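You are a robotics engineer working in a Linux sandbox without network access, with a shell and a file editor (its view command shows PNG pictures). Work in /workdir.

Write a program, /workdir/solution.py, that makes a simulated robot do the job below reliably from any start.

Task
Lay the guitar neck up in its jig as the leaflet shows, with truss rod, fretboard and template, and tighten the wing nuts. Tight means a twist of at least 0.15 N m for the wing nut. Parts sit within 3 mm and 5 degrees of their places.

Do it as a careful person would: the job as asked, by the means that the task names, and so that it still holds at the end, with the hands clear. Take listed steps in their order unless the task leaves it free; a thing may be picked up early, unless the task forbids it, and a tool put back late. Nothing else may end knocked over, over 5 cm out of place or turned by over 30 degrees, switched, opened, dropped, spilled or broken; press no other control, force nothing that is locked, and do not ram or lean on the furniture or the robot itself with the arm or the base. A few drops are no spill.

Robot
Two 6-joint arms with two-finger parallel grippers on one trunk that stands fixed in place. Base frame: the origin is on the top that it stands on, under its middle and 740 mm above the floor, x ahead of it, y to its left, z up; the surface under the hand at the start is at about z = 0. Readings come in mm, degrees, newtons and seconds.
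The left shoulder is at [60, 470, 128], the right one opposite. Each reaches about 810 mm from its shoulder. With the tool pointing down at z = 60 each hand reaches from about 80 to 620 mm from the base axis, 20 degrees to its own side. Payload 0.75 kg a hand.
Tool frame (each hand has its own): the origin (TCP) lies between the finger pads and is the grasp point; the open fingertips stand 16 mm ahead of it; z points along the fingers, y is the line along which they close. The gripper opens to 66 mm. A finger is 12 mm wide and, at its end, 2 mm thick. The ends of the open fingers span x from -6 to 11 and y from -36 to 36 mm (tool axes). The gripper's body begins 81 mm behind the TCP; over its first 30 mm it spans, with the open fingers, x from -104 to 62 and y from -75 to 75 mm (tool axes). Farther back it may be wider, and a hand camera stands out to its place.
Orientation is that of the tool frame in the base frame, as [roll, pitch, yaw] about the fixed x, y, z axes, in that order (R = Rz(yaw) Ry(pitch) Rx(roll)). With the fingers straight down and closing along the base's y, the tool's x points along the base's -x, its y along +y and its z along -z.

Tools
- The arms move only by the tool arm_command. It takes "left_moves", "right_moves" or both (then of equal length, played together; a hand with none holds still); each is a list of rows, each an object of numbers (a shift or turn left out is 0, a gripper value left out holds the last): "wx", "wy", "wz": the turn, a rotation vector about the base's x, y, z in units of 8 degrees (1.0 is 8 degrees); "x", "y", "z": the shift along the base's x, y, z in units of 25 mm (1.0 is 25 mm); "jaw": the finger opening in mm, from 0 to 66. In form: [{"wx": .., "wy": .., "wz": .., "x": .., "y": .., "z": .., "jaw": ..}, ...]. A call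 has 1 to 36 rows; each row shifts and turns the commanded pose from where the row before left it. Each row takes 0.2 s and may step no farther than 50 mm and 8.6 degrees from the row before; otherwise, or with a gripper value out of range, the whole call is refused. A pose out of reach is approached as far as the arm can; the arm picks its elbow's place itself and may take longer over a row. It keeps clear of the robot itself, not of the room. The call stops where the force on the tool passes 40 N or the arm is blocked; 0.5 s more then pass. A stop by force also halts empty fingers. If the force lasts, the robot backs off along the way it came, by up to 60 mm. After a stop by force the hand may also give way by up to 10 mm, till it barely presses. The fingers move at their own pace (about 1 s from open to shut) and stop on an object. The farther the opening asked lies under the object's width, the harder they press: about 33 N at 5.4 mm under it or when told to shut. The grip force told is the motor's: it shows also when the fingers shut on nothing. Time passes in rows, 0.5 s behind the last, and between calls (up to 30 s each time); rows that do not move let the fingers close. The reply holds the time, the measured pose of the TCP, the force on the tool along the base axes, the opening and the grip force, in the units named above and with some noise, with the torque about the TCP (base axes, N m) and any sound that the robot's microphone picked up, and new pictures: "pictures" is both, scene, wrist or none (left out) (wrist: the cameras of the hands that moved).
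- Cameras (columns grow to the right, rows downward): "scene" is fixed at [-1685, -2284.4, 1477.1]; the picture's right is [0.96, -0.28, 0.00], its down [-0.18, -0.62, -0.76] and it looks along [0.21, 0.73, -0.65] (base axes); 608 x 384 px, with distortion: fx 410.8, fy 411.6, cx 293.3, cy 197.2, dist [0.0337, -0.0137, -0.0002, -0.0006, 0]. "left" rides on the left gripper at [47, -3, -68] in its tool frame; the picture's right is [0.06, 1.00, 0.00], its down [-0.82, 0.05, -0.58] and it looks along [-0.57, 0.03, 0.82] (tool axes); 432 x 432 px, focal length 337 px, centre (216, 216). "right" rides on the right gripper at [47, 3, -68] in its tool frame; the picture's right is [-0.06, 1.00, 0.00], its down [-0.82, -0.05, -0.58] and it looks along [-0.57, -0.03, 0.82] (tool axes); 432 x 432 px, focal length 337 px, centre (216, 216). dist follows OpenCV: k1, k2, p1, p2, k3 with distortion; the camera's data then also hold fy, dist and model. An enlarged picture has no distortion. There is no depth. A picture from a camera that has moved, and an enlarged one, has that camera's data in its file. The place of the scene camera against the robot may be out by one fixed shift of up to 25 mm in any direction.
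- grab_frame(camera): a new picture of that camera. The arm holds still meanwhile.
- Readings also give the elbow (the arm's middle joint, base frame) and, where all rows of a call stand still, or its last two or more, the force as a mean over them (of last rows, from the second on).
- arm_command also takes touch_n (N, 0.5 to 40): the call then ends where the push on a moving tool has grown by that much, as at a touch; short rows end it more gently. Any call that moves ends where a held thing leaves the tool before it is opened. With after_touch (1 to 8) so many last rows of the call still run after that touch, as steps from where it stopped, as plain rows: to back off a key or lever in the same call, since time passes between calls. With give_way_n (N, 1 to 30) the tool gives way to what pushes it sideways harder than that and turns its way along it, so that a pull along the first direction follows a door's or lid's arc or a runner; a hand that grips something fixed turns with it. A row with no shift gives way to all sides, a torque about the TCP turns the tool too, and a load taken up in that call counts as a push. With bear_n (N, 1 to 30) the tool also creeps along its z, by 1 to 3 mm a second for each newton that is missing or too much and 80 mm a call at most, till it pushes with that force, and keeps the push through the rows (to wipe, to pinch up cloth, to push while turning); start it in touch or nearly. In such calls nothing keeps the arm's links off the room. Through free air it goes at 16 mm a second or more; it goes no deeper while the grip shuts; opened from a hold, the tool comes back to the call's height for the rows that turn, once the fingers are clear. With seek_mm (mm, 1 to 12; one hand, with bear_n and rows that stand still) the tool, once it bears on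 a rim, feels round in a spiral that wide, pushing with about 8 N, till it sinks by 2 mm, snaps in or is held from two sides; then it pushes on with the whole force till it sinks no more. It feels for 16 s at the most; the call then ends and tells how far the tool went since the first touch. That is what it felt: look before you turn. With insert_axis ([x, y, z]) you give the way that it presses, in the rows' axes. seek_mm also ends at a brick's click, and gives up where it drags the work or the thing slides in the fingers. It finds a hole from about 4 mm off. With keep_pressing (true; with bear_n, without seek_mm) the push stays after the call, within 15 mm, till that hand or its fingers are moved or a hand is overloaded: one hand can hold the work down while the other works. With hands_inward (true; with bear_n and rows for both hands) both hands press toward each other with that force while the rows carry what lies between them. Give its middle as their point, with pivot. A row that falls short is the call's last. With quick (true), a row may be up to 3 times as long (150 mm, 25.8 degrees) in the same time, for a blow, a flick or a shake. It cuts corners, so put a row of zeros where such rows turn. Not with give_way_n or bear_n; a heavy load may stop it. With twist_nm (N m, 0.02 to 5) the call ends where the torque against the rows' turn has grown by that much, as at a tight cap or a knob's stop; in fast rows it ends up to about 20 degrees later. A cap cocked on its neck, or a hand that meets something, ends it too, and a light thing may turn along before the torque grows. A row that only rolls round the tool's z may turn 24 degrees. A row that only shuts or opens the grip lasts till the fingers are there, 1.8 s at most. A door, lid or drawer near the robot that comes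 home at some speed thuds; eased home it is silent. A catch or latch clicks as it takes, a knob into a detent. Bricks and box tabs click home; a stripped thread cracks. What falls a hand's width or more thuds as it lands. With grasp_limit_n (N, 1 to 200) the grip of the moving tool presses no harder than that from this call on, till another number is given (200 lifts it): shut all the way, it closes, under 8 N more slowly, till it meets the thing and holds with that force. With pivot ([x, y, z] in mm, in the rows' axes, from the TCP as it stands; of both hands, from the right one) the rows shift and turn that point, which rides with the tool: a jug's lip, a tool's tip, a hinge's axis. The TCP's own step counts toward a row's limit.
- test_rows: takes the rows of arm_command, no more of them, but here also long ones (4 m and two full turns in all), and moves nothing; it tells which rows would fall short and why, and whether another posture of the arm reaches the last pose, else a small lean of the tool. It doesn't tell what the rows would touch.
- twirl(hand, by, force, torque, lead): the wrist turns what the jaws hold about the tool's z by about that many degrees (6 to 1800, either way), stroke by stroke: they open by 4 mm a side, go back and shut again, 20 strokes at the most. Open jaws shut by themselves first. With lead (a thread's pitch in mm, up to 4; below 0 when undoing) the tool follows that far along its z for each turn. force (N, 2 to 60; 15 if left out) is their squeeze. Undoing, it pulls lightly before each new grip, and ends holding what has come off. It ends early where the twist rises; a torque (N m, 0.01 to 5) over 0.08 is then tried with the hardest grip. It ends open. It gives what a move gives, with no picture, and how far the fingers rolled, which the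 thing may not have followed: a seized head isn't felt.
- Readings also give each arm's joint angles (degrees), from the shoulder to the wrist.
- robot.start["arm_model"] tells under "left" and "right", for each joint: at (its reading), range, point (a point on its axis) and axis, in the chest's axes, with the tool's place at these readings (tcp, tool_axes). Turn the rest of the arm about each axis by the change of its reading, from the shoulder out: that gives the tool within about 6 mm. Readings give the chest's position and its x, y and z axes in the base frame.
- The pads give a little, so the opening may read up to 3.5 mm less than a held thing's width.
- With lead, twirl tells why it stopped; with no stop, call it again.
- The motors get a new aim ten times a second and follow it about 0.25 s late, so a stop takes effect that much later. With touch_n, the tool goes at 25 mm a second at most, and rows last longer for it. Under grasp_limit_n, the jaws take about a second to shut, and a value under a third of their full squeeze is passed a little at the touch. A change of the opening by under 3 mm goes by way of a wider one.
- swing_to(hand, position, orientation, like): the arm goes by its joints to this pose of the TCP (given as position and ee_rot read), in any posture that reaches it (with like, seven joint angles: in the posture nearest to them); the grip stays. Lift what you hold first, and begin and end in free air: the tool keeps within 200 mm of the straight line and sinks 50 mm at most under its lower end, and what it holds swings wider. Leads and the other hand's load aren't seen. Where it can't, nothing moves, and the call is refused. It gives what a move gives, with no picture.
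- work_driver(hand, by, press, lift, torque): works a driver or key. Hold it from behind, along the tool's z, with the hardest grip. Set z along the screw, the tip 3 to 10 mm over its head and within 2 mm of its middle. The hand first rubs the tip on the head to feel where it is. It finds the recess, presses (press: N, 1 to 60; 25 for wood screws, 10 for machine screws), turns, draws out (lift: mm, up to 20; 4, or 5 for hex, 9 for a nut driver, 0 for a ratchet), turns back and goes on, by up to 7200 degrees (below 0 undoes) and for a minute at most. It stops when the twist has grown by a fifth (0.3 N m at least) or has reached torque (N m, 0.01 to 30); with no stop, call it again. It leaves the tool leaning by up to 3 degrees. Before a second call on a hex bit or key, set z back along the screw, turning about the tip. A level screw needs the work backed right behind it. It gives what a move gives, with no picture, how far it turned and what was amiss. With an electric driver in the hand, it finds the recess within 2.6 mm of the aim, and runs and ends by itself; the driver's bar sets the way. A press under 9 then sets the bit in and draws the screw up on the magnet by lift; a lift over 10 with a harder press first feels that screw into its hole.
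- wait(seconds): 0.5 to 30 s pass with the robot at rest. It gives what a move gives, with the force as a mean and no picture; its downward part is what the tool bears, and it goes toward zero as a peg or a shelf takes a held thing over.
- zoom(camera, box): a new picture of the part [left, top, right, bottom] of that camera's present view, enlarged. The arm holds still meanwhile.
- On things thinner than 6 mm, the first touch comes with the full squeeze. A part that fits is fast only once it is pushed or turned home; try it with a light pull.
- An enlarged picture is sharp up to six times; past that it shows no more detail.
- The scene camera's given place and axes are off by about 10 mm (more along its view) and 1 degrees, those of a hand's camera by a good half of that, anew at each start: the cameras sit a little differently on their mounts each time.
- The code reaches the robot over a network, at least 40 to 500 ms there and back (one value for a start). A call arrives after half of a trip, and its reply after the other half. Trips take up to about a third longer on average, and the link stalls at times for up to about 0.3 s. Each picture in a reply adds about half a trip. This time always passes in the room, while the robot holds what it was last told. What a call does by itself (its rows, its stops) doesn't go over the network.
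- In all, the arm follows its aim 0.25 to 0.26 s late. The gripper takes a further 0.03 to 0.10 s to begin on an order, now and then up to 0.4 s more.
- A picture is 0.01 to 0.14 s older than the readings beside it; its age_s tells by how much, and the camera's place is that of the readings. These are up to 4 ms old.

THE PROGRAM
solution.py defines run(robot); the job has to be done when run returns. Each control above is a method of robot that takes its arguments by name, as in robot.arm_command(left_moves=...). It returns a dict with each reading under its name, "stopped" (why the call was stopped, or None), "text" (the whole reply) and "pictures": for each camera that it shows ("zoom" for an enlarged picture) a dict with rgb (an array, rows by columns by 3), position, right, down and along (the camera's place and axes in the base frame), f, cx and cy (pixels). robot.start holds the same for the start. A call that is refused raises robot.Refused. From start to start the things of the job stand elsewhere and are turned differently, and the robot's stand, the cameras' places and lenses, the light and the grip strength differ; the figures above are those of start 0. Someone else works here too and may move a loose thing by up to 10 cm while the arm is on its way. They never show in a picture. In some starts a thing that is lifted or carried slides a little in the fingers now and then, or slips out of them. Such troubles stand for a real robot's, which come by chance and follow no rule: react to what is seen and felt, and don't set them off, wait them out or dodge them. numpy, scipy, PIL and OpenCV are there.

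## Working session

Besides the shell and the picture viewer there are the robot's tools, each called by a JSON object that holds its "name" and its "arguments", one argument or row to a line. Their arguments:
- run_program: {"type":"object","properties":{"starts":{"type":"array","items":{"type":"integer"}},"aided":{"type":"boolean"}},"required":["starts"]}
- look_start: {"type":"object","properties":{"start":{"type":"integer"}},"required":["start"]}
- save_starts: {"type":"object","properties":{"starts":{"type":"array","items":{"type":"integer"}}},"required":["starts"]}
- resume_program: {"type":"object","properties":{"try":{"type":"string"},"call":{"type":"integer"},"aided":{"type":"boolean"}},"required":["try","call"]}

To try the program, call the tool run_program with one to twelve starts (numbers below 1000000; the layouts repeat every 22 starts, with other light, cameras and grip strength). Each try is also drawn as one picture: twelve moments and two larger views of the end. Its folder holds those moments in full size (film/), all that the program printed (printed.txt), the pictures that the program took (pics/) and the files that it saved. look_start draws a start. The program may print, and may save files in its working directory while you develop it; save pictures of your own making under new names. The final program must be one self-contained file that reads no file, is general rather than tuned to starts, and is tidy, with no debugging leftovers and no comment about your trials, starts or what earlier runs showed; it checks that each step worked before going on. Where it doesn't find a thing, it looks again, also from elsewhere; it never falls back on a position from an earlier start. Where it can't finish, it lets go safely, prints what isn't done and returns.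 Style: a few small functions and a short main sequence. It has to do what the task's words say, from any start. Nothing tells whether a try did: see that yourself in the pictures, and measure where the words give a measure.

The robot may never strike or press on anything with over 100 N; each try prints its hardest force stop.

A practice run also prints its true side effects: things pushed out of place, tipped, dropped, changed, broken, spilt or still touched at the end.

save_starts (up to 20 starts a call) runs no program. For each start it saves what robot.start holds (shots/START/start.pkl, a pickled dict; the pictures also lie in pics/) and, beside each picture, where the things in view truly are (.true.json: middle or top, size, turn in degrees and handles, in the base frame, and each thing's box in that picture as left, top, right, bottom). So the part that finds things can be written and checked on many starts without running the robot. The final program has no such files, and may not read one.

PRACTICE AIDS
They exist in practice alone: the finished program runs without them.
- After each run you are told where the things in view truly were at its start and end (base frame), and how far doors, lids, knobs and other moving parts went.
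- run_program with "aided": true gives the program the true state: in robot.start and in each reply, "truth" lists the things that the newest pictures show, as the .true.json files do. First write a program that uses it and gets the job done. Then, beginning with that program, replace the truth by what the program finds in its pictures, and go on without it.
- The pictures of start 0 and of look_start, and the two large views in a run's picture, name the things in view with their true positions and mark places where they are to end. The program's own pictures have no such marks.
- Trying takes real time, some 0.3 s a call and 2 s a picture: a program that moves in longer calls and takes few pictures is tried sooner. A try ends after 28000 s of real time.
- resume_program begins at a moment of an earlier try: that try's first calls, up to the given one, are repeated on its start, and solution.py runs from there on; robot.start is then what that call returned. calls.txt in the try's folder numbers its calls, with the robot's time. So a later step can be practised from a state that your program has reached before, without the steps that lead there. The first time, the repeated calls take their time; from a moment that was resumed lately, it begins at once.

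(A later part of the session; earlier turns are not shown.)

```bash
cd /workdir && cat src/f_find.py src/g_take.py
```

```text
# ---------------------------------------------------------------- finding the parts

BARS, NUTS, PINS = ([f'{kind} {k}' for k in range(count)] for kind, count in (('bar', 2), ('nut', 4), ('pin', 2)))
LOOSE = [['neck'], ['board'], ['rod'], ['template'], ['block'], BARS, NUTS]
LEAST_SCORE = dict(jig=.2, neck=.5, rod=.6, board=.5, template=.28, bar=.55, block=.6, nut=.73)
LIES_AT = dict(rod=REST_TOP, board=REST_TOP, template=REST_TOP)
RADIUS = dict(neck=330, rod=214, board=210, template=65, bar=46, block=45, pin=0, nut=0)
# A large part that has fallen may lie at these heights, and askew by about these angles.
STACK = (0, 14, 28, 42, 56)
ASKEW = dict(neck=(8, 2, 4), rod=(.5, 5, 4), board=(14, 3, 4), template=(5, 5, 4), bar=(12, 3, 4), block=(.1, .1, 4))
BENCH = (50, -600, 690, 680)
# x, y, z, yaw and pitch of the left hand for pictures that cover its half of the bench
SURVEY = [(290, 145, 250, -29, 18), (428, 276, 224, -6, 19), (479, 584, 343, -90, 16), (269, 477, 305, 108, 29),
          (169, 174, 366, 89, 32)]
SECOND_SURVEY = [(370, 145, 312, -154, 21), (395, 585, 279, -20, 21), (471, 320, 373, 142, 33),
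                 (236, 445, 294, 98, 28), (112, 148, 323, -4, 12)]


def survey(arms, views):
    """Pictures of the whole bench."""
    pictures = []
    for arm in arms:
        side, shots = SIDE[arm.hand], []
        if arm.bench is not None:
            clear_the_way(arms, arm)
        for x, y, z, yaw, pitch in views:
            arm.travel(pose([x, y * side, z], rot('yz', [pitch, yaw * side])) @ DOWN)
            shots.append(arm.shoot())
        arm.park()
        if arm.bench is None:
            arm.bench = bench_colour([shot['rgb'] for shot in shots])
        pictures += [arm.develop(shot) for shot in shots]
    return pictures


def covers(world, part, point, margin):
    """Whether a point lies over a part's outline."""
    corners = SHAPES[kind_of(part)].edges[:, :2]
    inside = apply(inv(world[part]), point)[:2]
    return (inside > corners.min(0) - margin).all() and (inside < corners.max(0) + margin).all()


def is_taken(world, others, T):
    return any(covers(world, other, T[:3, 3], 6) for other in others) or norm(abs(T[:2, 3]) - [60, 470]) < 105


def locate(world, pictures, parts):
    """Searches the pictures for like parts that lie on the bench, and enters them. Gives those still missing.
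    Their edges must bear a find out, except for nuts, which are too small for that from afar."""
    kind, missing = kind_of(parts[0]), list(parts)
    views = [(picture, world.camera_of(picture)) for picture in pictures]
    for score, T in search(views, SHAPES[kind], np.eye(4), LIES_AT.get(kind, 0), BENCH):
        if missing and score > LEAST_SCORE[kind] and not is_taken(world, world.parts(), T):
            before, (shift, turn) = world.snapshot(), dict(jig=(20, 3), nut=(6, 15)).get(kind, (6, 4))
            world.put(missing[0], T, spread([shift, shift, .1], [.03, .03, turn]))
            if kind == 'nut' or max(world.see_again(pictures, missing[0])) > SURE:
                missing.pop(0)
            else:
                world.restore(before)
    return missing


def find_all(world, arms):
    wanted = [['jig'], *LOOSE]
    for views in (SURVEY, SECOND_SURVEY):
        pictures = survey(arms, views)
        for picture in pictures[::3]:
            world.match(picture, picture.hand, picture.fingers, [])
        wanted = [missing for parts in wanted if (missing := locate(world, pictures, parts))]
        if not wanted:
            break
    else:
        raise Trouble(f'not found: {", ".join(sum(wanted, []))}')
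    for pin, y in zip(PINS, (22, -22)):
        world.put(pin, flat(0, y, BLOCK_THICK / 2), spread(.3, .5), 'block')


def clear_the_way(arms, arm):
    for other in arms:
        if other is not arm:
            other.park()


def go_look(arms, point, distance, slant=4):
    """Brings the nearer hand's camera to a point. Gives that arm, or None."""
    arm = min(arms, key=lambda arm: norm(arm.shoulder - point))
    view = arm.viewpoint(point, distance, slant)
    clear_the_way(arms, arm)
    return arm if view is not None and arm.travel(view) else None


def look_round(world, arms, points):
    """Pictures of three points, each at another slant."""
    pictures = []
    for point, slant in zip(points, (4, 28, 16)):
        if arm := go_look(arms, point * [1, 1, 0], 360, slant):
            pictures.append(arm.look())
            world.see(pictures[-1])
    return pictures


def guesses(world, pictures, part, last, area):
    """The likeliest poses of a part that may have fallen anywhere; those near its last pose come first."""
    kind, views = kind_of(part), [(picture, world.camera_of(picture)) for picture in pictures]
    ways, floors = rests(part)[:1 + (kind == 'pin')], STACK if RADIUS[kind] else [world.top]
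    found = [find for way, floor in product(ways, floors) for find in search(views, SHAPES[kind], way, floor, area)]
    if kind == 'rod':
        found += [(score, T @ flat(24, 0, 0, 180)) for score, T in found]
    if kind == 'block':
        found = [(score, T @ flat(0, 0, 0, 180 * (T[:3, 0] @ last[:3, 0] < 0))) for score, T in found]
    found.sort(key=lambda find: min(norm((find[1] - last)[:2, 3]), 250) / 500 - find[0] - min(find[1][2, 3], 10) / 60)
    like = [other for other in world.parts() if kind_of(other) == kind or (other, kind) == ('rod', 'pin')]
    return [T for score, T in found if score > .3 and not is_taken(world, like, T)][:20 if kind == 'rod' else 10]


def fit_best(world, pictures, part, poses):
    """Enters a large part where and how its edges fit best, from these poses to begin with. Tells whether they fit."""
    before, fits = world.snapshot(), []
    for T, rest in product(poses, rests(part)):
        world.put(part, T @ rest, np.zeros(6))
        world.loosen(part, spread(7, ASKEW[kind_of(part)]), T[:3, :3])
        shares = world.see_again(pictures, part)
        if max(shares) > SURE:
            fits.append((np.mean(shares), world.snapshot()))
        world.restore(before)
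    if fits:
        world.restore(max(fits, key=lambda fit: fit[0])[1])
    return bool(fits)


def look_closer(world, arms, part, pictures):
    """Makes sure on which side a large part lies, if it can lie on more than one."""
    if len(rests(part)) > 1 and (arm := go_look(arms, world[part][:3, 3], 200)):
        world.see(arm.look(), [other for other in world.parts() if other != part and other not in NUTS])
        fit_best(world, [*pictures, arm.look(world[part][:3, 3], 70)], part, [footing(part, world[part])])


def visit(world, arms, part, poses):
    """Goes to see a small part at each of these poses, till it shows. Tells whether it did."""
    for T in poses:
        world.put(part, T, spread([4, 4, .5], [.03, .03, 8]))
        if arm := go_look(arms, T[:3, 3], 200, 22):
            picture = arm.look(apply(T, [0, 0, 10]), 60)
            if world.see_nut(picture, part, spread(0, 0), .4) if part in NUTS else (world.see(picture)[part] or 0) > .5:
                return True
    world.forget(part)
    return False


def find_again(world, arms, part):
    """Looks for a part that is not where it was thought to be: round that place first, then all over the bench."""
    last, radius = world[part], RADIUS[kind_of(part)]
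    spot, homes = last[:2, 3], world.homes.get(part, [])
    standing = [home for home in homes if norm(home[:2, 3] - spot) < 10][-1:] + [last] * (world.parent[part] == 'neck')
    if part in PINS and visit(world, arms, part, standing):
        return
    world.forget(part)
    for views in (None, SECOND_SURVEY, SURVEY):
        ends = apply(last, [(radius * share, 0, 0) for share in (0, -.7, .7)])
        pictures = survey(arms, views) if views else look_round(world, arms, ends)
        poses = guesses(world, pictures, part, last, BENCH if views else np.r_[spot - 170, spot + 170])
        if fit_best(world, pictures, part, poses) if radius else visit(world, arms, part, poses):
            return radius and look_closer(world, arms, part, pictures)
    raise Trouble(f'{part} is lost')
# ---------------------------------------------------------------- taking a part

LEAFLET = 210       # the hands keep from going farther than this past the jig, where the leaflet leans
# Where the fingertips go on a part, how far they may slide or be skewed, and the part's width and top there.
Hold = namedtuple('Hold', 'x y height yaw slide skew width opening top')
HOLDS = dict(
    neck=[Hold(26, 0, 3, 0, 0, 0, 51.3, 66, NECK_THICK)], rod=[Hold(0, 0, 4.5, 0, 0, 0, 5.8, 24, 9)],
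    board=[Hold(0, 0, .8, 0, 0, 0, 49.5, 66, BOARD_THICK)], template=[Hold(0, 1.5, .8, 4, 0, 0, 54, 66, BOARD_THICK)],
    bar=[Hold(0, 0, 4, 90, 16, 0, 24, 42, BAR_THICK)], pin=[Hold(0, 0, 17, 0, 0, 0, 6, 24, PIN_LENGTH)],
    nut=[Hold(0, 0, 0, 0, 0, 20, 14.2, 28, 18), Hold(0, 0, 10, 90, 0, 12, 34, 44, 18),
         Hold(13, 0, 10, 0, 0, 0, 3.5, 12, 18), Hold(-13, 0, 10, 0, 0, 0, 3.5, 12, 18)])
FALLEN_HOLDS = dict(nut=Hold(0, -2.5, 0, 90, 0, 0, 33, 46, 16), pin=Hold(0, -2.5, 0, 90, 0, 0, 6, 24, 6),
                    rod=Hold(0, 0, 1.5, 0, 20, 0, 9, 20, 12), bar=Hold(0, 0, 13, 90, 16, 0, 16, 32, 24))
Plan = namedtuple('Plan', 'arm hold grip leaning target')


def has_fallen(world, part):
    return tilt_of(rest_of(part, world[part])) > 0


def grips(world, part, upright):
    """Ways to hold a part: cost, the hold, the tool's pose against the part, and that pose leaning to reach farther.
    A rod that lies on its side on its rests may be held by its edges, so that it can be rolled upright."""
    kind, rest = kind_of(part), rest_of(part, world[part])
    holds, spins, tilts, leans, rolls = HOLDS[kind], (0, 180), range(-30, 31, 10), [0], [0]
    if has_fallen(world, part):
        holds, tilts = [] if upright else [FALLEN_HOLDS[kind]], tilts if RADIUS[kind] else range(-45, 46, 5)
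        if kind == 'rod' and abs(footing(part, world[part])[2, 3] - REST_TOP) < 6:
            rolls = (0, -35, 35)
    elif upright:
        holds, tilts = holds[:1], [0]
    elif kind == 'pin':
        spins = range(0, 360, 30)
    if kind == 'bar' or holds is HOLDS['nut']:
        leans = (0, -6, 6, -12, 12)
    for rank, hold in enumerate(holds):
        slides, skews = np.unique(np.linspace(-hold.slide, hold.slide, 5)), {-hold.skew, 0, hold.skew}
        for slide, skew, spin, tilt, lean, roll in product(slides, skews, spins, tilts, leans, rolls):
            place = flat(hold.x, hold.y, hold.height + abs(tilt) / 15, hold.yaw) @ flat(slide, 0, 0, spin + skew)
            place = place @ pose([0, 0, 3], rot('x', roll)) @ flat(0, 0, -3)
            tool, leaning = (place @ pose([0, 0, 0], rot('xy', [angle, tilt])) @ DOWN @ flat(-1, 0, -FINGER_TIP)
                             for angle in (0, lean))
            cost = 8 * min(rank, 2) + abs(slide) / 10 + abs(skew) / 5 + abs(tilt) / 5 + abs(lean) / 1.5
            yield cost, hold, inv(rest) @ tool, inv(rest) @ raised(leaning, abs(lean) / 5)


def crowding(way, tool, others, picking=True):
    """How near the open gripper comes to the edges of other parts; infinite if it cannot get there. When it picks,
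    none of them may lie between the fingers either."""
    points = apply(inv(tool), others[others[:, 2] > apply(tool, [0, 0, FINGER_TIP])[2] + 1])
    gripper = finger_shape(way.hold.opening)
    gripper.solid(BODY[:, :2], -111, -81)
    if picking:
        gripper.solid(rectangle(2, 0, 9, way.hold.opening), 0, FINGER_TIP)
    gap = min((points @ planes[:, :3].T + planes[:, 3]).max(1).min(initial=5) for planes in gripper.solids)
    return 3 * (5 - gap) if gap > 1.5 and way.arm.reaches(tool, way.hold.opening) else np.inf


def picks(world, arms, part, upright):
    """The ways to pick a part up, with their costs, cheapest first. Ways that have failed cost more."""
    ways, source, leaflet = [], world[part], world['jig'][0, 3] + LEAFLET
    for arm, (cost, hold, grip, leaning) in product(arms, grips(world, part, upright)):
        tool = source @ leaning
        cost += max(arm.strain(raised(tool, height), hold.opening) for height in (0, 45))
        cost += max(0, (apply(tool, BODY) @ [1, 0, -.36]).max() - leaflet) / 15
        cost += 10 * sum((abs(twist_to(tool, miss)) < spread(10, 8)).all() for miss in world.misses)
        ways.append((cost, Plan(arm, hold, grip, leaning, None)))
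    return sorted(ways, key=lambda option: option[0])


def plan(world, arms, part, targets, upright=False):
    """The easiest way for one arm to bring a part to one of the targets, or None."""
    best, least, others = None, np.inf, world.edges(part)
    for cost, way in picks(world, arms, part, upright):
        if cost >= least:
            break
        cost += crowding(way, world[part] @ way.leaning, others)
        for target in targets if cost < least else []:
            tool = target @ way.grip
            total = cost + way.arm.strain(raised(tool, 12 if upright else 30), wound=upright)
            total += 70 * (1 - target[2, 2] ** 2)
            if total < least and (total := total + crowding(way, tool, others, False)) < least:
                best, least = way._replace(target=target), total
    return best


def container(world, part):
    return 'block' if world.parent[part] == 'block' else part


def is_there(world, arm, part, shift, turn):
    """Looks whether a part lies about where it should, and learns just where."""
    part = container(world, part)
    return arm.inspect(part, spread([shift, shift, .1], [.05, .05, turn]), zoom=70 * (RADIUS[kind_of(part)] == 0))


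def let_go(world, arm):
    """Opens the fingers and draws the hand up and away, a finger that lies under the part first back."""
    if arm.load:
        world.attach(arm.load, None)
    arm.set_jaw(max(arm.hold.opening, min(round(arm.opening), 66)))
    if abs(arm.tool[2, 1]) > .3:
        arm.shift(arm.tool @ flat(0, 0, -25), step=12)
    arm.lift(45)
    arm.shift(arm.overhead(arm.tool), jaw=66)


def close_in(world, way, part):
    """Brings the open fingers down round a part. Where they go right down to the bench, its touch tells their height,
    and a look whether the part lies between them."""
    arm, hold = way.arm, way.hold
    for _ in range(3):
        tool, floor = world[part] @ way.leaning, footing(part, world[part])[2, 3]
        if not arm.settle(raised(tool, hold.top - hold.height + 5), .8, min(RADIUS[kind_of(part)], 60)):
            return False
        if hold.height:
            arm.lower(arm.tool[2, 3] - tool[2, 3] - .4)
            return True
        touches = arm.bear_down(arm.tool[2, 3] - tool[2, 3])
        gap = apply(arm.tool, gripper_corners(arm.opening))[:, 2].min() - floor
        if touches and gap < 6 and floor < 3:
            world.assume(arm.hand, None, raised(arm.tool, -gap - floor), spread([99, 99, .3], 99))
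        if arm.give > 2.5:
            arm.lower(1.5 - arm.give)
        if is_there(world, arm, part, 1, 1) and gap < 6 and abs((inv(arm.tool) @ world[part] @ way.leaning)[0, 3]) < 2:
            return True
        arm.lift(hold.top + 5)
    return False


def off_the_bases(world, arms, part):
    """The shift that takes a part out from under the arms' shoulders."""
    outline = apply(world[part], SHAPES[kind_of(part)].edges[:, :3])[:, :2]
    nearest = min((point - arm.shoulder[:2] for arm in arms for point in outline), key=norm)
    return flat(*nearest * max(0, 128 / norm(nearest) - 1), 0)


def take(world, arms, way, part):
    """Grips a part and lifts it a little."""
    arm, kind = way.arm, kind_of(part)
    if way.hold.opening < 66:
        arm.set_jaw(way.hold.opening)
    arm.shift(raised(world[part] @ way.leaning, 40), jaw=way.hold.opening)
    expect(is_there(world, arm, part, 1.5, 1), 'is not where it was')
    world.misses.append(world[part] @ way.leaning)
    if way.hold in HOLDS['pin'] and world[part][2, 3] < 3:
        on_bench = way._replace(hold=way.hold._replace(height=0), leaning=raised(way.leaning, -way.hold.height))
        if close_in(world, on_bench, part):
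            arm.lift(PIN_LENGTH + 10)
    expect(close_in(world, way, part), 'is hard to get at')
    aside, home = off_the_bases(world, arms, part), world[part]
    world.attach(part, arm.hand)
    with suppress(Slipped):
        arm.set_jaw(0)
    if not arm.holds:
        world.attach(part, 'block' if part in PINS and part not in world.homes else None)
        raise Mishap('cannot be gripped')
    world.misses.pop()
    world.homes.setdefault(part, []).append(aside @ home)
    shift, turn = dict(template=(1, 8), nut=(.4, 8)).get(kind, (.4, .4))
    world.loosen(part, spread([2 if kind == 'template' else .5, 4, .5], [8, 1.5, 4]))
    world.assume(part, arm.hand, inv(way.grip), spread([99, shift, 99], [.8, 99, turn]))
    if aside[:2, 3].any():
        arm.shift(raised(aside @ arm.tool, 12), step=12)
    arm.lift(45)


def fetch(world, arms, part, targets, upright=False):
    """Picks a part up so that it can be brought to one of the targets. Gives the plan, or None if there is none."""
    for _ in range(4):
        way, planned = plan(world, arms, part, targets, upright), world[part]
        if way is None:
            return None
        clear_the_way(arms, way.arm)
        way.arm.hold, tool = way.hold, planned @ way.leaning
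        way.arm.travel(way.arm.overhead(tool @ flat(0, 0, (CLEAR - tool[2, 3]) / tool[2, 2])))
        expect(is_there(world, way.arm, part, 3, 2), 'is not where it was')
        has_room = crowding(way, world[part] @ way.leaning, world.edges(part)) < np.inf
        if has_room and (abs(twist_to(world[part], planned)) < spread(12, 12)).all():
            break
    take(world, arms, way, part)
    return way
```

```bash
cd /workdir && cat src/h_place.py src/i_nuts.py src/j_main.py
```

```text
# ---------------------------------------------------------------- putting a part in its place

# depth: from the first touch down to the place; fall: how far above it the fingers have to let go;
# near: by how much it may stop short of that; blind: whether the held part hides what it has to fit on
Seat = namedtuple('Seat', 'base pose depth spins fall near blind', defaults=([0], 0, 2, False))
# The neck's direction, and where its middle has to be then to pass the mast and the left arm's base.
TURNING = np.array([(-90, 240, 20), (-55, 220, 30), (-30, 190, 110), (0, 185, 190), (25, 195, 260), (37, 245, 305),
                    (45, 270, 295), (55, 290, 220), (90, 285, 140)])


def turning_path(arm, start, end):
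    """Aims that carry the neck round, end for end."""
    aims, last, side = [arm.joints_for(start)], arm.joints_for(end), SIDE[arm.hand]
    way = np.sign(yaw_of(arm.chain.forward((aims[0] + last) / 2)[0] @ inv(start)))
    for direction in np.linspace(-90, 90, 25) * way:
        T = flat(0, 0, 0, direction - 90 * way) @ end
        x, y = (np.interp(direction * side, TURNING[:, 0], column) for column in TURNING.T[1:])
        T[:2, 3] = x, y * side
        aims.append(arm.joints_for(T, aims[-1]))
    return aims + [last]


def holding(world, part, T):
    """The tool's pose that puts the held part at T."""
    return T @ inv(world.value[part])


def recheck(arm, part, shift, turn, zoom=0):
    """Looks how a part sits in the fingers."""
    return arm.inspect(part, spread([shift, shift / 4, shift], [turn / 3, turn, turn / 3]), zoom)


def bring(world, arm, part, T):
    """Carries the held part to a pose. A long part goes slowly and is kept level."""
    if RADIUS[kind_of(part)] < 100:
        return arm.travel(holding(world, part, T))
    recheck(arm, part, 1.5, 2)
    now = world[part]
    level = pose(now[:3, 3], rot('z', yaw_of(now) - yaw_of(T)) @ T[:3, :3])
    start, over = (arm.overhead(holding(world, part, X)) for X in (level, T))
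    path = arm.straight(arm.tool, start, arm.aim)
    path += turning_path(arm, start, over) if now[:3, 0] @ T[:3, 0] < 0 else [arm.joints_for(over)]
    if not arm.glide(path, step=25, turn=5):
        return False
    recheck(arm, part, 1.5, 2)
    return arm.shift(holding(world, part, T), step=25, turn=5)


def watch_end(world, arms, arm, part):
    """Brings the free hand's camera over the near end of a long part, or beside the tip of a pin.
    Gives that arm, if it gets there, and the part's point that it sees."""
    helper, radius = next(other for other in arms if other is not arm), RADIUS[kind_of(part)]
    end = min(([max(radius - 20, 0) * way, 0, 0] for way in (1, -1)),
              key=lambda end: norm(apply(world[part], end) - helper.shoulder))
    if radius > 100 or part in PINS:
        view = helper.viewpoint(apply(world[part], end), *(300, 4) if radius else (380, 58), avoid=arm.tool[:3, 3])
        if view is not None and helper.travel(view):
            world.see(helper.look(), [other for other in world.parts() if other != part and other not in NUTS])
            return helper, end
    return None, end


def insert(world, arm, part, seat, feel):
    """Lowers the held part into its seat bit by bit; with feel, it feels round where it stops short.
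    Tells whether it is in."""
    def height():
        return (world[part] - world[seat.base] @ seat.pose)[2, 3] - seat.fall

    aimed = height()
    while height() > 1.5:
        goal = max(min(height(), seat.depth - seat.fall + 1) - 6, -3)
        if not arm.lower(aimed - goal, step=3):
            return False
        aimed, reached = goal, height()
        if reached > goal + 4.5:
            if reached < seat.near or not feel:
                return reached < seat.near
            arm.seek()
            aimed = height()
            if aimed > reached - 1.5 or aimed < 3:
                return aimed < max(seat.near, 3)
    return True


def line_up(world, arms, arm, part, seat):
    """Brings the held part just over its seat."""
    radius = RADIUS[kind_of(part)]
    if seat.base == 'neck':
        world.loosen('neck', spread([.5, .5, .1], [.03, .02, .1]))
    recheck(arm, part, 1.5, 2)
    helper, end = watch_end(world, arms, arm, part)

    def come_over(gap, doubt, tolerance):
        if helper:
            helper.inspect(part, spread([2.5, .2, doubt], [.1, .3, .1]), 80 if radius else 60, end)
        if radius < 50 and (helper or tolerance < 1):
            recheck(arm, part, .2, .2, zoom=32 + radius)
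        T = raised(world[seat.base] @ seat.pose, seat.depth + gap)
        return arm.settle(holding(world, part, T), tolerance, radius, tries=5)

    come_over(7, 1.5, 2)
    recheck(arm, part, .3, .2)
    return come_over(3, .5, .45)


def is_seated(world, arm, part, seat):
    """Looks from the side whether a part lies in its seat."""
    kind, seen = kind_of(part), False
    corners, radius = SHAPES[kind].edges[:, :3], RADIUS[kind]
    world.put(part, seat.pose, spread([1, .6, 3], [1, .8, .2] if radius else 5), seat.base)
    for slant, distance in ((40, 170), (22, 200), (52, 230)):
        view = arm.viewpoint(world[part][:3, 3], distance + radius / 2, slant)
        if view is not None and arm.travel(view):
            seen |= arm.inspect(part, spread([.5, .3, 1], [.2, .2, .1]), zoom=60 * (radius == 0))
        if seen and abs(apply(world.value[part], corners) - apply(seat.pose, corners)).max() < 5:
            world.assume(part, seat.base, seat.pose, spread([1, 1, .2], [.2, .05, 1]))
            return True
    return False


def middle_spots(world, part):
    """Places for a part on the bench between the arms, as far as can be from the other things. A part that has
    fallen over may be let go nearly upright, or else be laid down again the way it lies."""
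    others, radius = world.edges(part)[:, :2], RADIUS[kind_of(part)]

    def room(spot):
        return norm(np.maximum(abs(others - spot) - [0, radius * (radius > 100)], 0), axis=1).min()

    x, y = max(product(range(170, 250, 15), range(-80, 81, 20)),
               key=lambda spot: min(room(spot), 95) - norm(np.subtract(spot, (225, 0))) / 6)
    spots = [flat(x, y, 0, yaw) for yaw in ((90, 270) if radius > 100 else range(0, 360, 30))]
    if not has_fallen(world, part):
        return spots
    beds = [world.homes[part][0] @ flat(0, 0, 0, spin) for spin in (0, 180)] if part == 'rod' else spots
    return (spots + [spot @ way for spot in spots for way in LEANING[kind_of(part)]]
            + [bed @ rest_of(part, world[part]) for bed in beds])


def put_down(world, arm, part, place):
    """Lays the held part on the bench or on its rest."""
    expect(bring(world, arm, part, raised(place, 40)), 'cannot be set down')
    recheck(arm, part, 1.5, 2, zoom=40 * (part in PINS))
    arm.settle(holding(world, part, raised(place, 11)), 3)
    arm.bear_down(world[part][2, 3] - place[2, 3])
    let_go(world, arm)
    rest = np.eye(4) if abs(place[2, 2]) > .72 else rest_of(part, place)
    lies, bed = world[part] @ inv(rest), place @ inv(rest)
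    floor = bed[2, 3] * (tilt_of(bed) < 3)
    world.put(part, flat(*lies[:2, 3], floor, yaw_of(lies)) @ rest, spread([1, 1, .1 + floor / 8], [.03, .03, 1]))


def free_hand(world, arm):
    """Lays down what a hand still holds, a long part where it was taken from, and draws the hand clear."""
    if part := arm.load:
        with suppress(Slipped):
            arm.set_jaw(0)
        arm.hold = arm.hold._replace(width=max(arm.opening, 3))
        places = [home for home in world.homes[part] if RADIUS[kind_of(part)] > 100 and tilt_of(home) < 3]
        places += middle_spots(world, part)
        with suppress(Mishap):
            if arm.holds and arm.lift(45):
                put_down(world, arm, part, max(places, key=lambda place: arm.reaches(holding(world, part, place))))
    if arm.load or arm.opening < 60 or not arm.is_up:
        let_go(world, arm)


def persist(step, world, arms, part, seat):
    """Runs a step with a part till it works. After each mishap it frees the hands and finds the part again."""
    for tries_left in reversed(range(7)):
        try:
            return step(world, arms, part, seat)
        except Mishap as mishap:
            if not tries_left:
                raise Trouble(f'{part} {mishap}') from None
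            for arm in arms:
                free_hand(world, arm)
            find_again(world, arms, container(world, part))


def preview(world, arms, seat):
    """Looks at a seat with an empty hand, since the neck may have shifted between its stops."""
    if arm := go_look(arms, (world[seat.base] @ seat.pose)[:3, 3], 230):
        world.loosen('board', spread([.5, .3, 0], 0))
        arm.inspect(seat.base, spread([1, .7, .1], [.03, .02, .15]))


def pick_for(world, arms, part, seat):
    """Picks a part up for its seat, by way of the bench's middle if it has fallen over or no arm reaches both.
    Gives the plan, and the seat as the part is turned."""
    for _ in range(4):
        if seat.blind:
            preview(world, arms, seat)
        seats = [seat._replace(pose=seat.pose @ flat(0, 0, 0, spin)) for spin in seat.spins]
        targets = [world[seat.base] @ turned.pose for turned in seats]
        if not has_fallen(world, part) and (way := fetch(world, arms, part, targets, part in NUTS)):
            return way, next(turned for turned, target in zip(seats, targets) if target is way.target)
        way = fetch(world, arms, part, middle_spots(world, part))
        expect(way, 'is out of reach')
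        put_down(world, way.arm, part, way.target)
        expect(is_there(world, way.arm, part, 2, 3), 'does not stay where it is put')
    raise Mishap('is out of reach')


def lower_into(world, arms, way, part, seat):
    """Carries the held part to its seat and tries a few times to get it in. If it slips out just over the seat,
    it may have fallen in."""
    arm = way.arm
    try:
        expect(bring(world, arm, part, raised(world[seat.base] @ seat.pose, seat.depth + 25)), 'cannot be carried')
        for attempt in range(4):
            expect(RADIUS[kind_of(part)] < 100 or tilt_of(way.grip @ world.value[part]) < 7, 'tips in the fingers')
            if line_up(world, arms, arm, part, seat) and insert(world, arm, part, seat, feel=attempt % 2):
                return
            arm.lift(25)
        raise Mishap('does not go in')
    except Slipped:
        if (abs(world[part] - world[seat.base] @ seat.pose)[:3, 3] > [8, 8, seat.depth + 40]).any():
            raise


def fit_in(world, arms, part, seat):
    """Puts a part in its seat and sees that it lies there."""
    way, seat = pick_for(world, arms, part, seat)
    lower_into(world, arms, way, part, seat)
    let_go(world, way.arm)
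    expect(is_seated(world, way.arm, part, seat), 'does not lie right')
# ---------------------------------------------------------------- screwing the nuts down

CLAMP_HEIGHT = JIG_TOP + NECK_THICK + BOARD_THICK
NUT_DOWN, THREAD_TOP, PITCH = CLAMP_HEIGHT + BAR_THICK, STUD_TOP - 6.5, 1
STROKE_END = 155            # the wrist's roll at which each stroke ends
SNUG, TIGHT = .2, .3        # N m


def rolled(arm, aim, roll):
    return np.r_[aim[:5], roll * arm.clockwise]


def nut_grip(world, nut):
    """The tool's pose on the hub of a nut that sits on its stud, with the fingertips well clear of the bar."""
    height = world.value[nut][2, 3]
    return raised(world[nut], max(2.5, NUT_DOWN + 5 - height)) @ DOWN @ flat(0, 0, -FINGER_TIP)


def turn_nut(world, arm, nut, torque, step=24):
    """Shuts the fingers and turns the nut clockwise, pressing it on while it is high. Tells whether the twist rose."""
    start, press = arm.roll, 3 * (world.value[nut][2, 3] > THREAD_TOP - 1.5)
    end = rolled(arm, arm.sunk(press), STROKE_END)
    aims = np.linspace(arm.aim, end, 2 + int((STROKE_END - start) / step))
    if press:
        aims[1:, :5] = end[:5]
    arm.send(aims[:36], jaw=0, quick=True, twist_nm=torque)
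    angle = arm.roll - start
    world.value[nut] = world.value[nut] @ flat(0, 0, -angle / 360 * PITCH, -angle)
    return 'torque' in (arm.stopped or '')


def wind_back(world, arm, nut):
    """Opens the fingers, turns the wrist back clear of the wings and comes down round the hub again."""
    if arm.adrift:
        arm.set_jaw(54)
        arm.lift(20)
    q = arm.joints_for(nut_grip(world, nut), arm.aim)
    q = rolled(arm, q, (q[5] * arm.clockwise + 160) % 180 - 160)
    arm.send([arm.aim, rolled(arm, q - RUN_UP, arm.roll), q - RUN_UP], jaw=54, quick=True)
    tool = nut_grip(world, nut)
    arm.settle(min((tool, tool @ flat(0, 0, 0, 180)), key=lambda T: abs(yaw_of(inv(arm.tool) @ T))), 1.5, tries=3)


def sits_on_stud(world, arm, nut):
    """Looks how high a nut sits on its stud and how it is turned."""
    if arm.opening < 50:
        arm.set_jaw(54)
    return arm.inspect(nut, spread([.1, .1, 2], [.05, .05, 1]), zoom=50)


def screw_down(world, arm, nut, gap):
    """Turns a nut stroke by stroke till it should be gap over the bar. Tells whether the twist rose before that."""
    while world.value[nut][2, 3] > NUT_DOWN + gap:
        wind_back(world, arm, nut)
        if turn_nut(world, arm, nut, SNUG):
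            return True
        if not arm.holds:
            break
    return False


def start_nut(world, arms, nut, seat):
    """Puts a nut on its stud and runs it down till it nearly touches the bar. Gives the arm that did it."""
    way, seat = pick_for(world, arms, nut, seat)
    lower_into(world, arms, way, nut, seat)
    arm, yaw = way.arm, yaw_of(inv(world['jig'] @ seat.pose) @ world[nut])
    world.put(nut, seat.pose @ flat(0, 0, 0, yaw), spread([.2, .2, .5], [.3, .3, 2]), 'jig')
    if arm.holds:
        turn_nut(world, arm, nut, SNUG)
    else:
        expect(sits_on_stud(world, arm, nut), 'slips from the fingers')
    for _ in range(5):
        screw_down(world, arm, nut, 1)
        expect(sits_on_stud(world, arm, nut), 'falls off its stud')
        if world.value[nut][2, 3] < NUT_DOWN + 1.3:
            let_go(world, arm)
            return arm
    raise Trouble(f'{nut} does not run down its stud')


def tighten(world, arms, arm, nut):
    """Tightens a nut; it counts as tight when it lies on the bar and a slow turn from a fresh grip meets the twist."""
    clear_the_way(arms, arm)
    arm.hold = HOLDS['nut'][0]
    arm.travel(min((raised(nut_grip(world, nut), 30) @ flat(0, 0, 0, spin) for spin in (0, 180)), key=arm.strain))
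    for _ in range(5):
        if sits_on_stud(world, arm, nut) and screw_down(world, arm, nut, -3) and sits_on_stud(world, arm, nut):
            wind_back(world, arm, nut)
            if turn_nut(world, arm, nut, TIGHT, step=2) and arm.holds and sits_on_stud(world, arm, nut):
                if world.value[nut][2, 3] < NUT_DOWN + 3:
                    return let_go(world, arm)
    raise Trouble(f'{nut} does not get tight')
# ---------------------------------------------------------------- the job

ANY_WAY = range(0, 360, 30)
NECK_SEAT = Seat('jig', flat(NECK_X, 0, JIG_TOP), 10)
ROD_SEAT = Seat('neck', flat(-93.5, 0, NECK_THICK - 9.8), 9.8, fall=5.8, near=3.2)
PIN_SEATS = [Seat('neck', flat(x, y, NECK_THICK - 10.5), 10.5, ANY_WAY) for x, y in PIN_HOLES]
BOARD_SEAT = Seat('neck', flat(BOARD_X, 0, NECK_THICK), 16)
TEMPLATE_SEAT = Seat('neck', flat(TEMPLATE_X, 0, HEAD_THICK), 10, blind=True)
BAR_SEATS = [Seat('jig', flat(x, 0, CLAMP_HEIGHT), STUD_TOP - CLAMP_HEIGHT, [0, 180]) for x, _ in STUDS[::2]]
NUT_SEATS = [Seat('jig', flat(x, y, THREAD_TOP), STUD_TOP - THREAD_TOP, ANY_WAY, near=4) for x, y in STUDS]


def in_turn(world, arms, parts, seats):
    """Pairs each seat with the nearest of the like parts that are left, if can be one that a single arm can bring."""
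    parts = list(parts)
    for seat in seats:
        place = world[seat.base] @ seat.pose
        targets = [place @ flat(0, 0, 0, spin) for spin in seat.spins]
        parts.sort(key=lambda part: (plan(world, arms, part, targets, part in NUTS) is None,
                                     norm(world[part][:2, 3] - place[:2, 3])))
        yield parts.pop(0), seat


def fit_each(world, arms, pairs):
    for part, seat in pairs:
        persist(fit_in, world, arms, part, seat)


def fit_nuts(world, arms):
    """Runs all four nuts down before it tightens any, the highest first, so that the bars stay level."""
    started = {nut: persist(start_nut, world, arms, nut, seat) for nut, seat in in_turn(world, arms, NUTS, NUT_SEATS)}
    for nut in sorted(started, key=lambda nut: -world.value[nut][2, 3]):
        tighten(world, arms, started[nut], nut)


STEPS = {
    'finding the parts': find_all,
    'neck': lambda world, arms: fit_each(world, arms, [('neck', NECK_SEAT)]),
    'truss rod': lambda world, arms: fit_each(world, arms, [('rod', ROD_SEAT)]),
    'pins': lambda world, arms: fit_each(world, arms, zip(PINS, PIN_SEATS)),
    'fretboard': lambda world, arms: fit_each(world, arms, [('board', BOARD_SEAT)]),
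    'template': lambda world, arms: fit_each(world, arms, [('template', TEMPLATE_SEAT)]),
    'clamp bars': lambda world, arms: fit_each(world, arms, in_turn(world, arms, BARS, BAR_SEATS)),
    'wing nuts': fit_nuts}


def run(robot):
    chains = {hand: Chain(robot.start, hand) for hand in SIDE}
    world = World(chains, {hand: chains[hand].home for hand in SIDE})
    arms, left_to_do = [Arm(robot, world, hand) for hand in SIDE], list(STEPS)
    try:
        for name, step in STEPS.items():
            step(world, arms)
            left_to_do.remove(name)
    except (Trouble, robot.Refused) as trouble:
        print(f'Stopped: {trouble}. Not done: {", ".join(left_to_do)}.')
    for arm in arms:
        free_hand(world, arm)
        arm.park()
```

```bash
cd /workdir && cat dev/dbg.py dev/x4.py; cat rep.sh sh.sh; cat dev/sv.py; cat dev/c5.py dev/c6.py; cat ed.py; ls
```

```text
# ================================================================ development only
import pickle, time, traceback, os, sys
np.set_printoptions(precision=2, suppress=True, linewidth=200)
cv2.setNumThreads(1)
LOG = dict(n=0, t=0, pics=0)
def say(*a): print(f"[{LOG['n']} {LOG['t']:.0f}s]", *a, flush=True)
def deg(d): return np.r_[d[:3], np.degrees(d[3:])]
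def short(T): return f'({T[0,3]:.1f},{T[1,3]:.1f},{T[2,3]:.1f} yaw {yaw_of(T):.2f} tilt {tilt_of(T):.2f})'
class Spy:
    def __init__(s, robot): s.robot, s.start, s.Refused = robot, robot.start, robot.Refused; s.last = robot.start
    def __getattr__(s, name):
        def call(**k):
            try: r = getattr(s.robot, name)(**k)
            except s.robot.Refused as e: LOG['n'] += 1; say('REFUSED', name, str(e)[:200]); raise
            LOG['n'] += 1; LOG['t'] = r.get('time', LOG['t'])
            if 'left_position' in r: s.last = r
            if r.get('truth'): LOG['truth'] = r['truth']
            extra = [l for l in r.get('text', '').split('\n') if l and not l.startswith(('time', 'left_', 'right_', 'left joints', 'right joints', 'chest', 'truth', 'stops so far'))] if name not in ('grab_frame', 'zoom') else []
            if r.get('stopped') or extra: say('NOTE', name, r.get('stopped'), ' / '.join(extra)[:300])
            return r
        return call
def overlay(w, pic, z=1., text=''):
    im = cv2.resize(pic.rgb, None, fx=z, fy=z, interpolation=cv2.INTER_CUBIC)
    for n in w.parts() + [pic.hand]:
        sh = pic.fingers if n in SIDE else SHAPES[kind_of(n)]
        px, nm, sl, col, dk = visible_edges(pic, sh, w.relative(n, (pic.hand, 'camera'))[0], [] if n in SIDE else w.solids(pic, n))
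        if not len(px): continue
        m, o, _ = find_edges(pic, px, nm, col, dk, 3); ok = ((m > .15) & (abs(o) < 1.5)).any(1)
        for u, g in zip(px, ok): cv2.circle(im, tuple(np.int32(u * z * 8 - 4)), 6, (0, 255, 0) if g else (255, 0, 255), -1, cv2.LINE_AA, 3)
    im = np.ascontiguousarray(im[::-1, ::-1]); cv2.putText(im, text, (3, 12), 0, .42, (255, 255, 0), 1); return im
def wrap(owner, name, after):
    old = owner[name] if isinstance(owner, dict) else getattr(owner, name)
    def new(*a, **k):
        r = old(*a, **k); after(r, *a, **k); return r
    if isinstance(owner, dict): owner[name] = new
    else: setattr(owner, name, new)
def _develop(p, arm, data): p.rgb = data['rgb']; p.raw = (data, arm.opening, arm.bench); p.fresh = True
wrap(Arm, 'develop', _develop)
NAMES = dict(neck='routed neck', rod='truss rod', board='drilled', template='peghead', bar='clamp bar', block='pin block', pin='locating', nut='wing nut')
def true_of(arm, part):
    c = arm.world[part][:3, 3]; ts = [t for t in LOG.get('truth') or [] if t['name'].startswith(NAMES[kind_of(part)])]
    if not ts: return ''
    t = min(ts, key=lambda t: norm(np.array(t['centre']) - c)); return f"TRUE {part} {t['centre']} yaw {t['yaw']} tilt {t['tilt']} z {t['foot_top_z']} est {short(arm.world[part])}"
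def _see(w, picture, parts=None):
    if not getattr(picture, 'fresh', False): return _old_see(w, picture, parts)
    snap = w.snapshot(); r = _old_see(w, picture, parts); tag = f"{LOG['n']:04d}"
    os.makedirs('looks', exist_ok=True)
    if parts is None: pickle.dump((snap, picture.raw, picture.hand, picture.joints), open(f"looks/{tag}.pkl", 'wb'))
    cv2.imwrite(f"looks/{tag}.jpg", overlay(w, picture, 1.25, f"{LOG['n']} {picture.hand}")[..., ::-1])
    held = [f'{n} in hand moved {deg(twist_to(w.value[n], snap[0][n]))}' for n in w.parts() if w.parent[n] in SIDE]
    say('look' if parts is None else 'relook', picture.hand, ' '.join(f'{n}:{v:.2f}' for n, v in r.items() if v is not None), *held)
    return r
_old_see = World.see; World.see = _see
def _unfresh(old):
    def new(world, pictures, *a):
        for p in pictures: p.fresh = False
        if len(pictures) == 1: os.makedirs('looks', exist_ok=True); pickle.dump((world.snapshot(), pictures[0].raw, pictures[0].hand, pictures[0].joints), open(f"looks/{LOG['n']:04d}.pkl", 'wb')); cv2.imwrite(f"looks/{LOG['n']:04d}.jpg", pictures[0].rgb[::-1, ::-1, ::-1])
        return old(world, pictures, *a)
    return new
locate = _unfresh(locate)
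wrap(Arm, 'inspect', lambda r, arm, part, *a, **k: LOG.get('truth') and say('   ', true_of(arm, part)))
def _settle(r, arm, T, *a, **k): say('settle', arm.hand, deg(twist_to(T, arm.tool)), 'lag', arm.lag)
wrap(Arm, 'settle', _settle)
def state(arm):
    l = arm.robot.last; h = arm.hand
    return f"tool {arm.tool[:3,3]} give {deg(twist_to(arm.chain.forward(arm.world.joints[h] - arm.lag)[0], arm.chain.forward(arm.aim)[0]))} F {l[h+'_wrist_force']} M {l[h+'_moment']} w {arm.opening}"
wrap(Arm, 'lower', lambda r, arm, d, **k: say(f'lower {d:.1f}', state(arm)))
wrap(Arm, 'set_jaw', lambda r, arm, o: say(f'jaw {o}', state(arm)))
G = globals()
wrap(Arm, 'seek', lambda r, arm, *a: say('SOUGHT', state(arm)))
wrap(G, 'close_in', lambda r, w, way, part: say('close in', r, deg(twist_to(inv(way.arm.tool) @ w[part], inv(way.leaning)))))
wrap(G, 'search', lambda r, *a: say('search', ' '.join(f'{s:.2f}:{T[0,3]:.0f},{T[1,3]:.0f},{yaw_of(T):.0f}' for s, T in r[:6])))
wrap(G, 'survey', lambda r, *a: pickle.dump([(p.raw, p.hand, p.joints) for p in r] + [a[0][0].robot.start], open(f"survey_{LOG['n']}.pkl", 'wb')))
wrap(G, 'locate', lambda r, w, p, parts, *a: say('locate', *[f'{n} {short(w[n])}' for n in parts if n not in r], 'MISSING' * bool(r), *r))
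wrap(G, 'plan', lambda r, w, arms, part, *a, **k: say('plan', part, short(w[part]), r and (r.arm.hand, r.hold.width, short(r.leaning @ DOWN), short(r.target))))
wrap(G, 'take', lambda r, w, arms, way, part: say('TAKEN', part))
wrap(G, 'insert', lambda r, w, arm, part, seat, feel: say('INSERT', part, r, deg(twist_to(w.relative(part, seat.base)[0], seat.pose))))
wrap(Arm, 'lift', lambda r, arm, d, **k: say(f'lift {d:.1f}', state(arm)))
_assume = World.assume
def assume(w, name, to, T, dev):
    if to not in SIDE: say('found at', name, deg(twist_to(w.relative(name, to)[0], T)))
    _assume(w, name, to, T, dev)
World.assume = assume
wrap(G, 'is_seated', lambda r, w, arm, part, seat: say('SEATED', part, r, deg(twist_to(w.value[part], seat.pose))))
wrap(G, 'fit_in', lambda r, w, arms, part, seat: checkpoint(w, arms, part))
wrap(G, 'put_down', lambda r, w, arm, part, place: say('SET DOWN', part, short(w[part]), 'wanted', short(place)))
wrap(STEPS, 'finding the parts', lambda r, w, arms: checkpoint(w, arms, 'survey'))
wrap(G, 'find_again', lambda r, w, arms, part: say('FOUND AGAIN', part, short(w[part]), true_of(arms[0], part)))
wrap(G, 'guesses', lambda r, w, p, part, *a: say('guesses', part, *[short(T) for T in r[:5]]))
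wrap(G, 'visit', lambda r, w, arms, part, poses: say('VISIT', part, r))
wrap(G, 'fit_best', lambda r, w, p, part, poses: say('FIT BEST', part, r))
def _mishap(s, *a): Exception.__init__(s, *a); say('MISHAP', type(s).__name__, *a, 'in', ' < '.join(f.name for f in traceback.extract_stack()[-2::-1] if f.name not in ('new', 'expect', '<lambda>'))[:110])
Mishap.__init__ = _mishap
def _quiet(old):
    def new(world, pictures, part):
        for p in pictures: p.fresh = False
        return old(world, pictures, part)
    return new
World.see_again = _quiet(World.see_again)
def rstate(arm): return state(arm) + f' roll {arm.roll:.1f}'
wrap(G, 'sweep', lambda r, *a: say('sweep', f'{r[0]:.2f}', r[1], r[2] is not None and short(r[2])))
wrap(G, 'turn_nut', lambda r, w, arm, nut, torque, **k: say('TURN', nut, torque, r, f'z {w.value[nut][2,3] - NUT_DOWN:.1f}', rstate(arm)))
wrap(G, 'sits_on_stud', lambda r, w, arm, nut: say('ON STUD', nut, r, f'z {w.value[nut][2,3] - NUT_DOWN:.1f}', true_of(arm, BARS[int(np.argmin([norm(w[b][:3,3] - w[nut][:3,3]) for b in BARS]))]) if LOG.get('truth') else ''))
wrap(G, 'start_nut', lambda r, w, arms, nut, seat: checkpoint(w, arms, 'started ' + nut))
wrap(G, 'tighten', lambda r, w, arms, arm, nut: checkpoint(w, arms, 'TIGHT ' + nut))
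wrap(G, 'preview', lambda r, w, arms, seat: say('neck at', deg(twist_to(w.value['neck'], NECK_SEAT.pose))))
def _see_nut(r, w, picture, nut, doubt, *a):
    c = apply(w.relative(nut, (picture.hand, 'camera'))[0], (0, 0, 10)); u = picture.project(c); z = 400 / (60 * picture.f / c[2])
    im = cv2.warpAffine(picture.rgb, np.array([[z, 0, 200 - z * (u[0] - .5) - .5], [0, z, 200 - z * (u[1] - .5) - .5]]), (400, 400), flags=cv2.INTER_CUBIC)
    for v in visible_edges(picture, SHAPES['nut'], w.relative(nut, (picture.hand, 'camera'))[0], w.solids(picture, nut))[0]: cv2.circle(im, tuple(np.int32(((v - u) * z + 199.5) * 8)), 8, (0, 255, 0) if r else (255, 0, 255), -1, cv2.LINE_AA, 3)
    im = np.ascontiguousarray(im[::-1, ::-1]); cv2.putText(im, f"{LOG['n']} {nut}", (3, 12), 0, .42, (255, 255, 0), 1)
    os.makedirs('nuts', exist_ok=True); cv2.imwrite(f"nuts/{LOG['n']:04d}.jpg", im[..., ::-1]); say('   nut', r, w.parent[nut], short(w.value[nut] if w.parent[nut] not in SIDE else DOWN @ w.value[nut]))
wrap(World, 'see_nut', _see_nut)
def checkpoint(world, arms, tag):
    pickle.dump((world.snapshot(), arms[0].robot.start, [{k: v for k, v in a.__dict__.items() if k not in ('robot', 'world', 'chain', 'hold')} for a in arms], dict(LOG), arms[0].world.homes), open(f"cp_{LOG['n']}.pkl", 'wb'))
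    say('CHECKPOINT', tag, f'cpu {time.process_time():.0f}')
def begin(robot, resume=None):
    robot = Spy(robot)
    if resume: snap, robot.start, states, log, homes = pickle.load(open(resume, 'rb')); LOG.update(log)
    pickle.dump([robot.start], open('start.pkl', 'wb'))
    chains = {hand: Chain(robot.start, hand) for hand in SIDE}
    world = World(chains, {hand: chains[hand].home for hand in SIDE}); arms = [Arm(robot, world, hand) for hand in SIDE]
    if resume:
        world.restore(snap); world.homes = {k: v if isinstance(v, list) else [v] for k, v in homes.items()}
        for a, s in zip(arms, states): a.__dict__.update(s)
    return world, arms
def run(robot):
    world, arms = begin(robot)
    try:
        for name, step in STEPS.items(): step(world, arms)
        say('ALL DONE')
    except Exception: traceback.print_exc()
    for arm in arms: free_hand(world, arm); arm.park()
    print('.' * 3000)
#!/bin/bash
# rep.sh NNN : short report of a batch
for d in /workdir/runs/$1_start*; do echo "== $(basename $d)"; grep -hE "MISHAP|FOUND|SET DOWN|VISIT .* False|FIT BEST .* False|REFUSED|INSERT .* False|SEATED .* False|Error|Trouble|ALL DONE|ON STUD .* False" $d/printed.txt | sed 's/ < fit_in.*//; s/ < start_nut.*//; s/ < persist.*//; s/ est (.*//; s/ wanted.*//' | cut -c1-150; done
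sh () 
{ 
    awk -v a=$2 -v b=$3 '{n=substr($1,2)+0} /^\[/ && n>=a && n<=b' runs/$1/printed.txt | cut -c1-${4:-190}
}
exec(open('/workdir/dev/lib.py').read())
def load(path):
    d=pickle.load(open(path,'rb'));st=d[-1];ch={h:Chain(st,h) for h in SIDE}
    w=World(ch,{h:ch[h].home.copy() for h in SIDE});P=[]
    for (data,op,bench),h,q in d[:-1]:
        p=Picture(data,h,q,op,bench);p.rgb=data['rgb'];P.append(p)
    return w,P
def look(run,n):
    snap,(data,op,bench),h,q=pickle.load(open(f'/workdir/runs/{run}/looks/{n:04d}.pkl','rb'))
    st=pickle.load(open(sorted(glob.glob(f'/workdir/runs/{run}/survey_*.pkl')+glob.glob(f'/workdir/runs/{run}/start.pkl'))[0],'rb'))[-1];ch={g:Chain(st,g) for g in SIDE}
    w=World(ch,{g:ch[g].home.copy() for g in SIDE});w.restore(snap);p=Picture(data,h,q,op,bench);p.rgb=data['rgb'];w.follow(h,q)
    return w,p
def crop(w,p,part,mm=22,out=400,at=(0,0,13)):
    c=apply(w.relative(part,(p.hand,'camera'))[0],at);u=p.project(c);r=mm*p.f/c[2];z=out/2/r
    M=np.array([[z,0,out/2-z*(u[0]-.5)-.5],[0,z,out/2-z*(u[1]-.5)-.5]]);im=cv2.warpAffine(p.rgb,M,(out,out),flags=cv2.INTER_CUBIC)
    for n in w.parts():
        px,nm,sl,col,dk=visible_edges(p,SHAPES[kind_of(n)],w.relative(n,(p.hand,'camera'))[0],w.solids(p,n))
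        if not len(px): continue
        m,o,_=find_edges(p,px,nm,col,dk,3);ok=((m>.15)&(abs(o)<1.5)).any(1)
        for v,g in zip(px,ok): cv2.circle(im,tuple(np.int32(((v-u)*z+out/2-.5)*8)),10,(0,255,0) if g else (255,0,255),-1,cv2.LINE_AA,3)
    return np.ascontiguousarray(im[::-1,::-1])
exec(open('/workdir/dev/sv.py').read())
ims=[]
for a in sys.argv[1:]:
    run,n=a.split(':');w,p=look(run,int(n));part=[k for k in PINS if w.parent[k] in SIDE][0]
    ims.append(crop(w,p,part,16,360));w.see(p);ims.append(crop(w,p,part,16,360))
save('a.png',tile(ims,4))
exec(open('/workdir/dev/sv.py').read())
ims=[]
old=edge_fit
def ef(p,sh,T,pr,so,tw,re):
    r=old(p,sh,T,pr,so,tw,re)
    if sh is SHAPES[kind_of(part)] and r[1]: print('  start',tw[:3],re,'worth %.2f share %.2f'%(r[0],r[1][2]),np.linalg.solve(r[1][0]+inv(pr),r[1][1])*[1,1,1,57,57,57])
    return r
edge_fit=ef
for a in sys.argv[1:]:
    run,n=a.split(':');w,p=look(run,int(n));part=[k for k in w.parts() if w.parent[k] in SIDE][0];print(a,part);v=w.value[part]
    r=w.see(p);print(r[part],twist_to(w.value[part],v)*[1,1,1,57,57,57]);ims.append(overlay(w,p,1.1,a,parts=[part]))
save('a.png',tile(ims,3))
def sub(path,old,new,count=1):
    p='/workdir/'+path;s=open(p).read();assert old in s,(path,old[:60]);open(p,'w').write(s.replace(old,new) if count==0 else s.replace(old,new,count))
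def block(path,start,end,new):
    p='/workdir/'+path;s=open(p).read();i=s.index(start);j=len(s) if end is None else s.index(end,i+1);open(p,'w').write(s[:i]+new+s[j:])
__pycache__
build.sh
dev
e1.py
e2.py
e3.py
e4.py
e5.py
e6.py
ed.py
lk.py
mont.py
ov.py
pics
rep.sh
runs
sh.sh
shots
solution.py
src
src_bak_013
src_bak_014
src_bak_017
src_bak_018
src_bak_019
src_bak_020
src_bak_023
start0
tab.py
```

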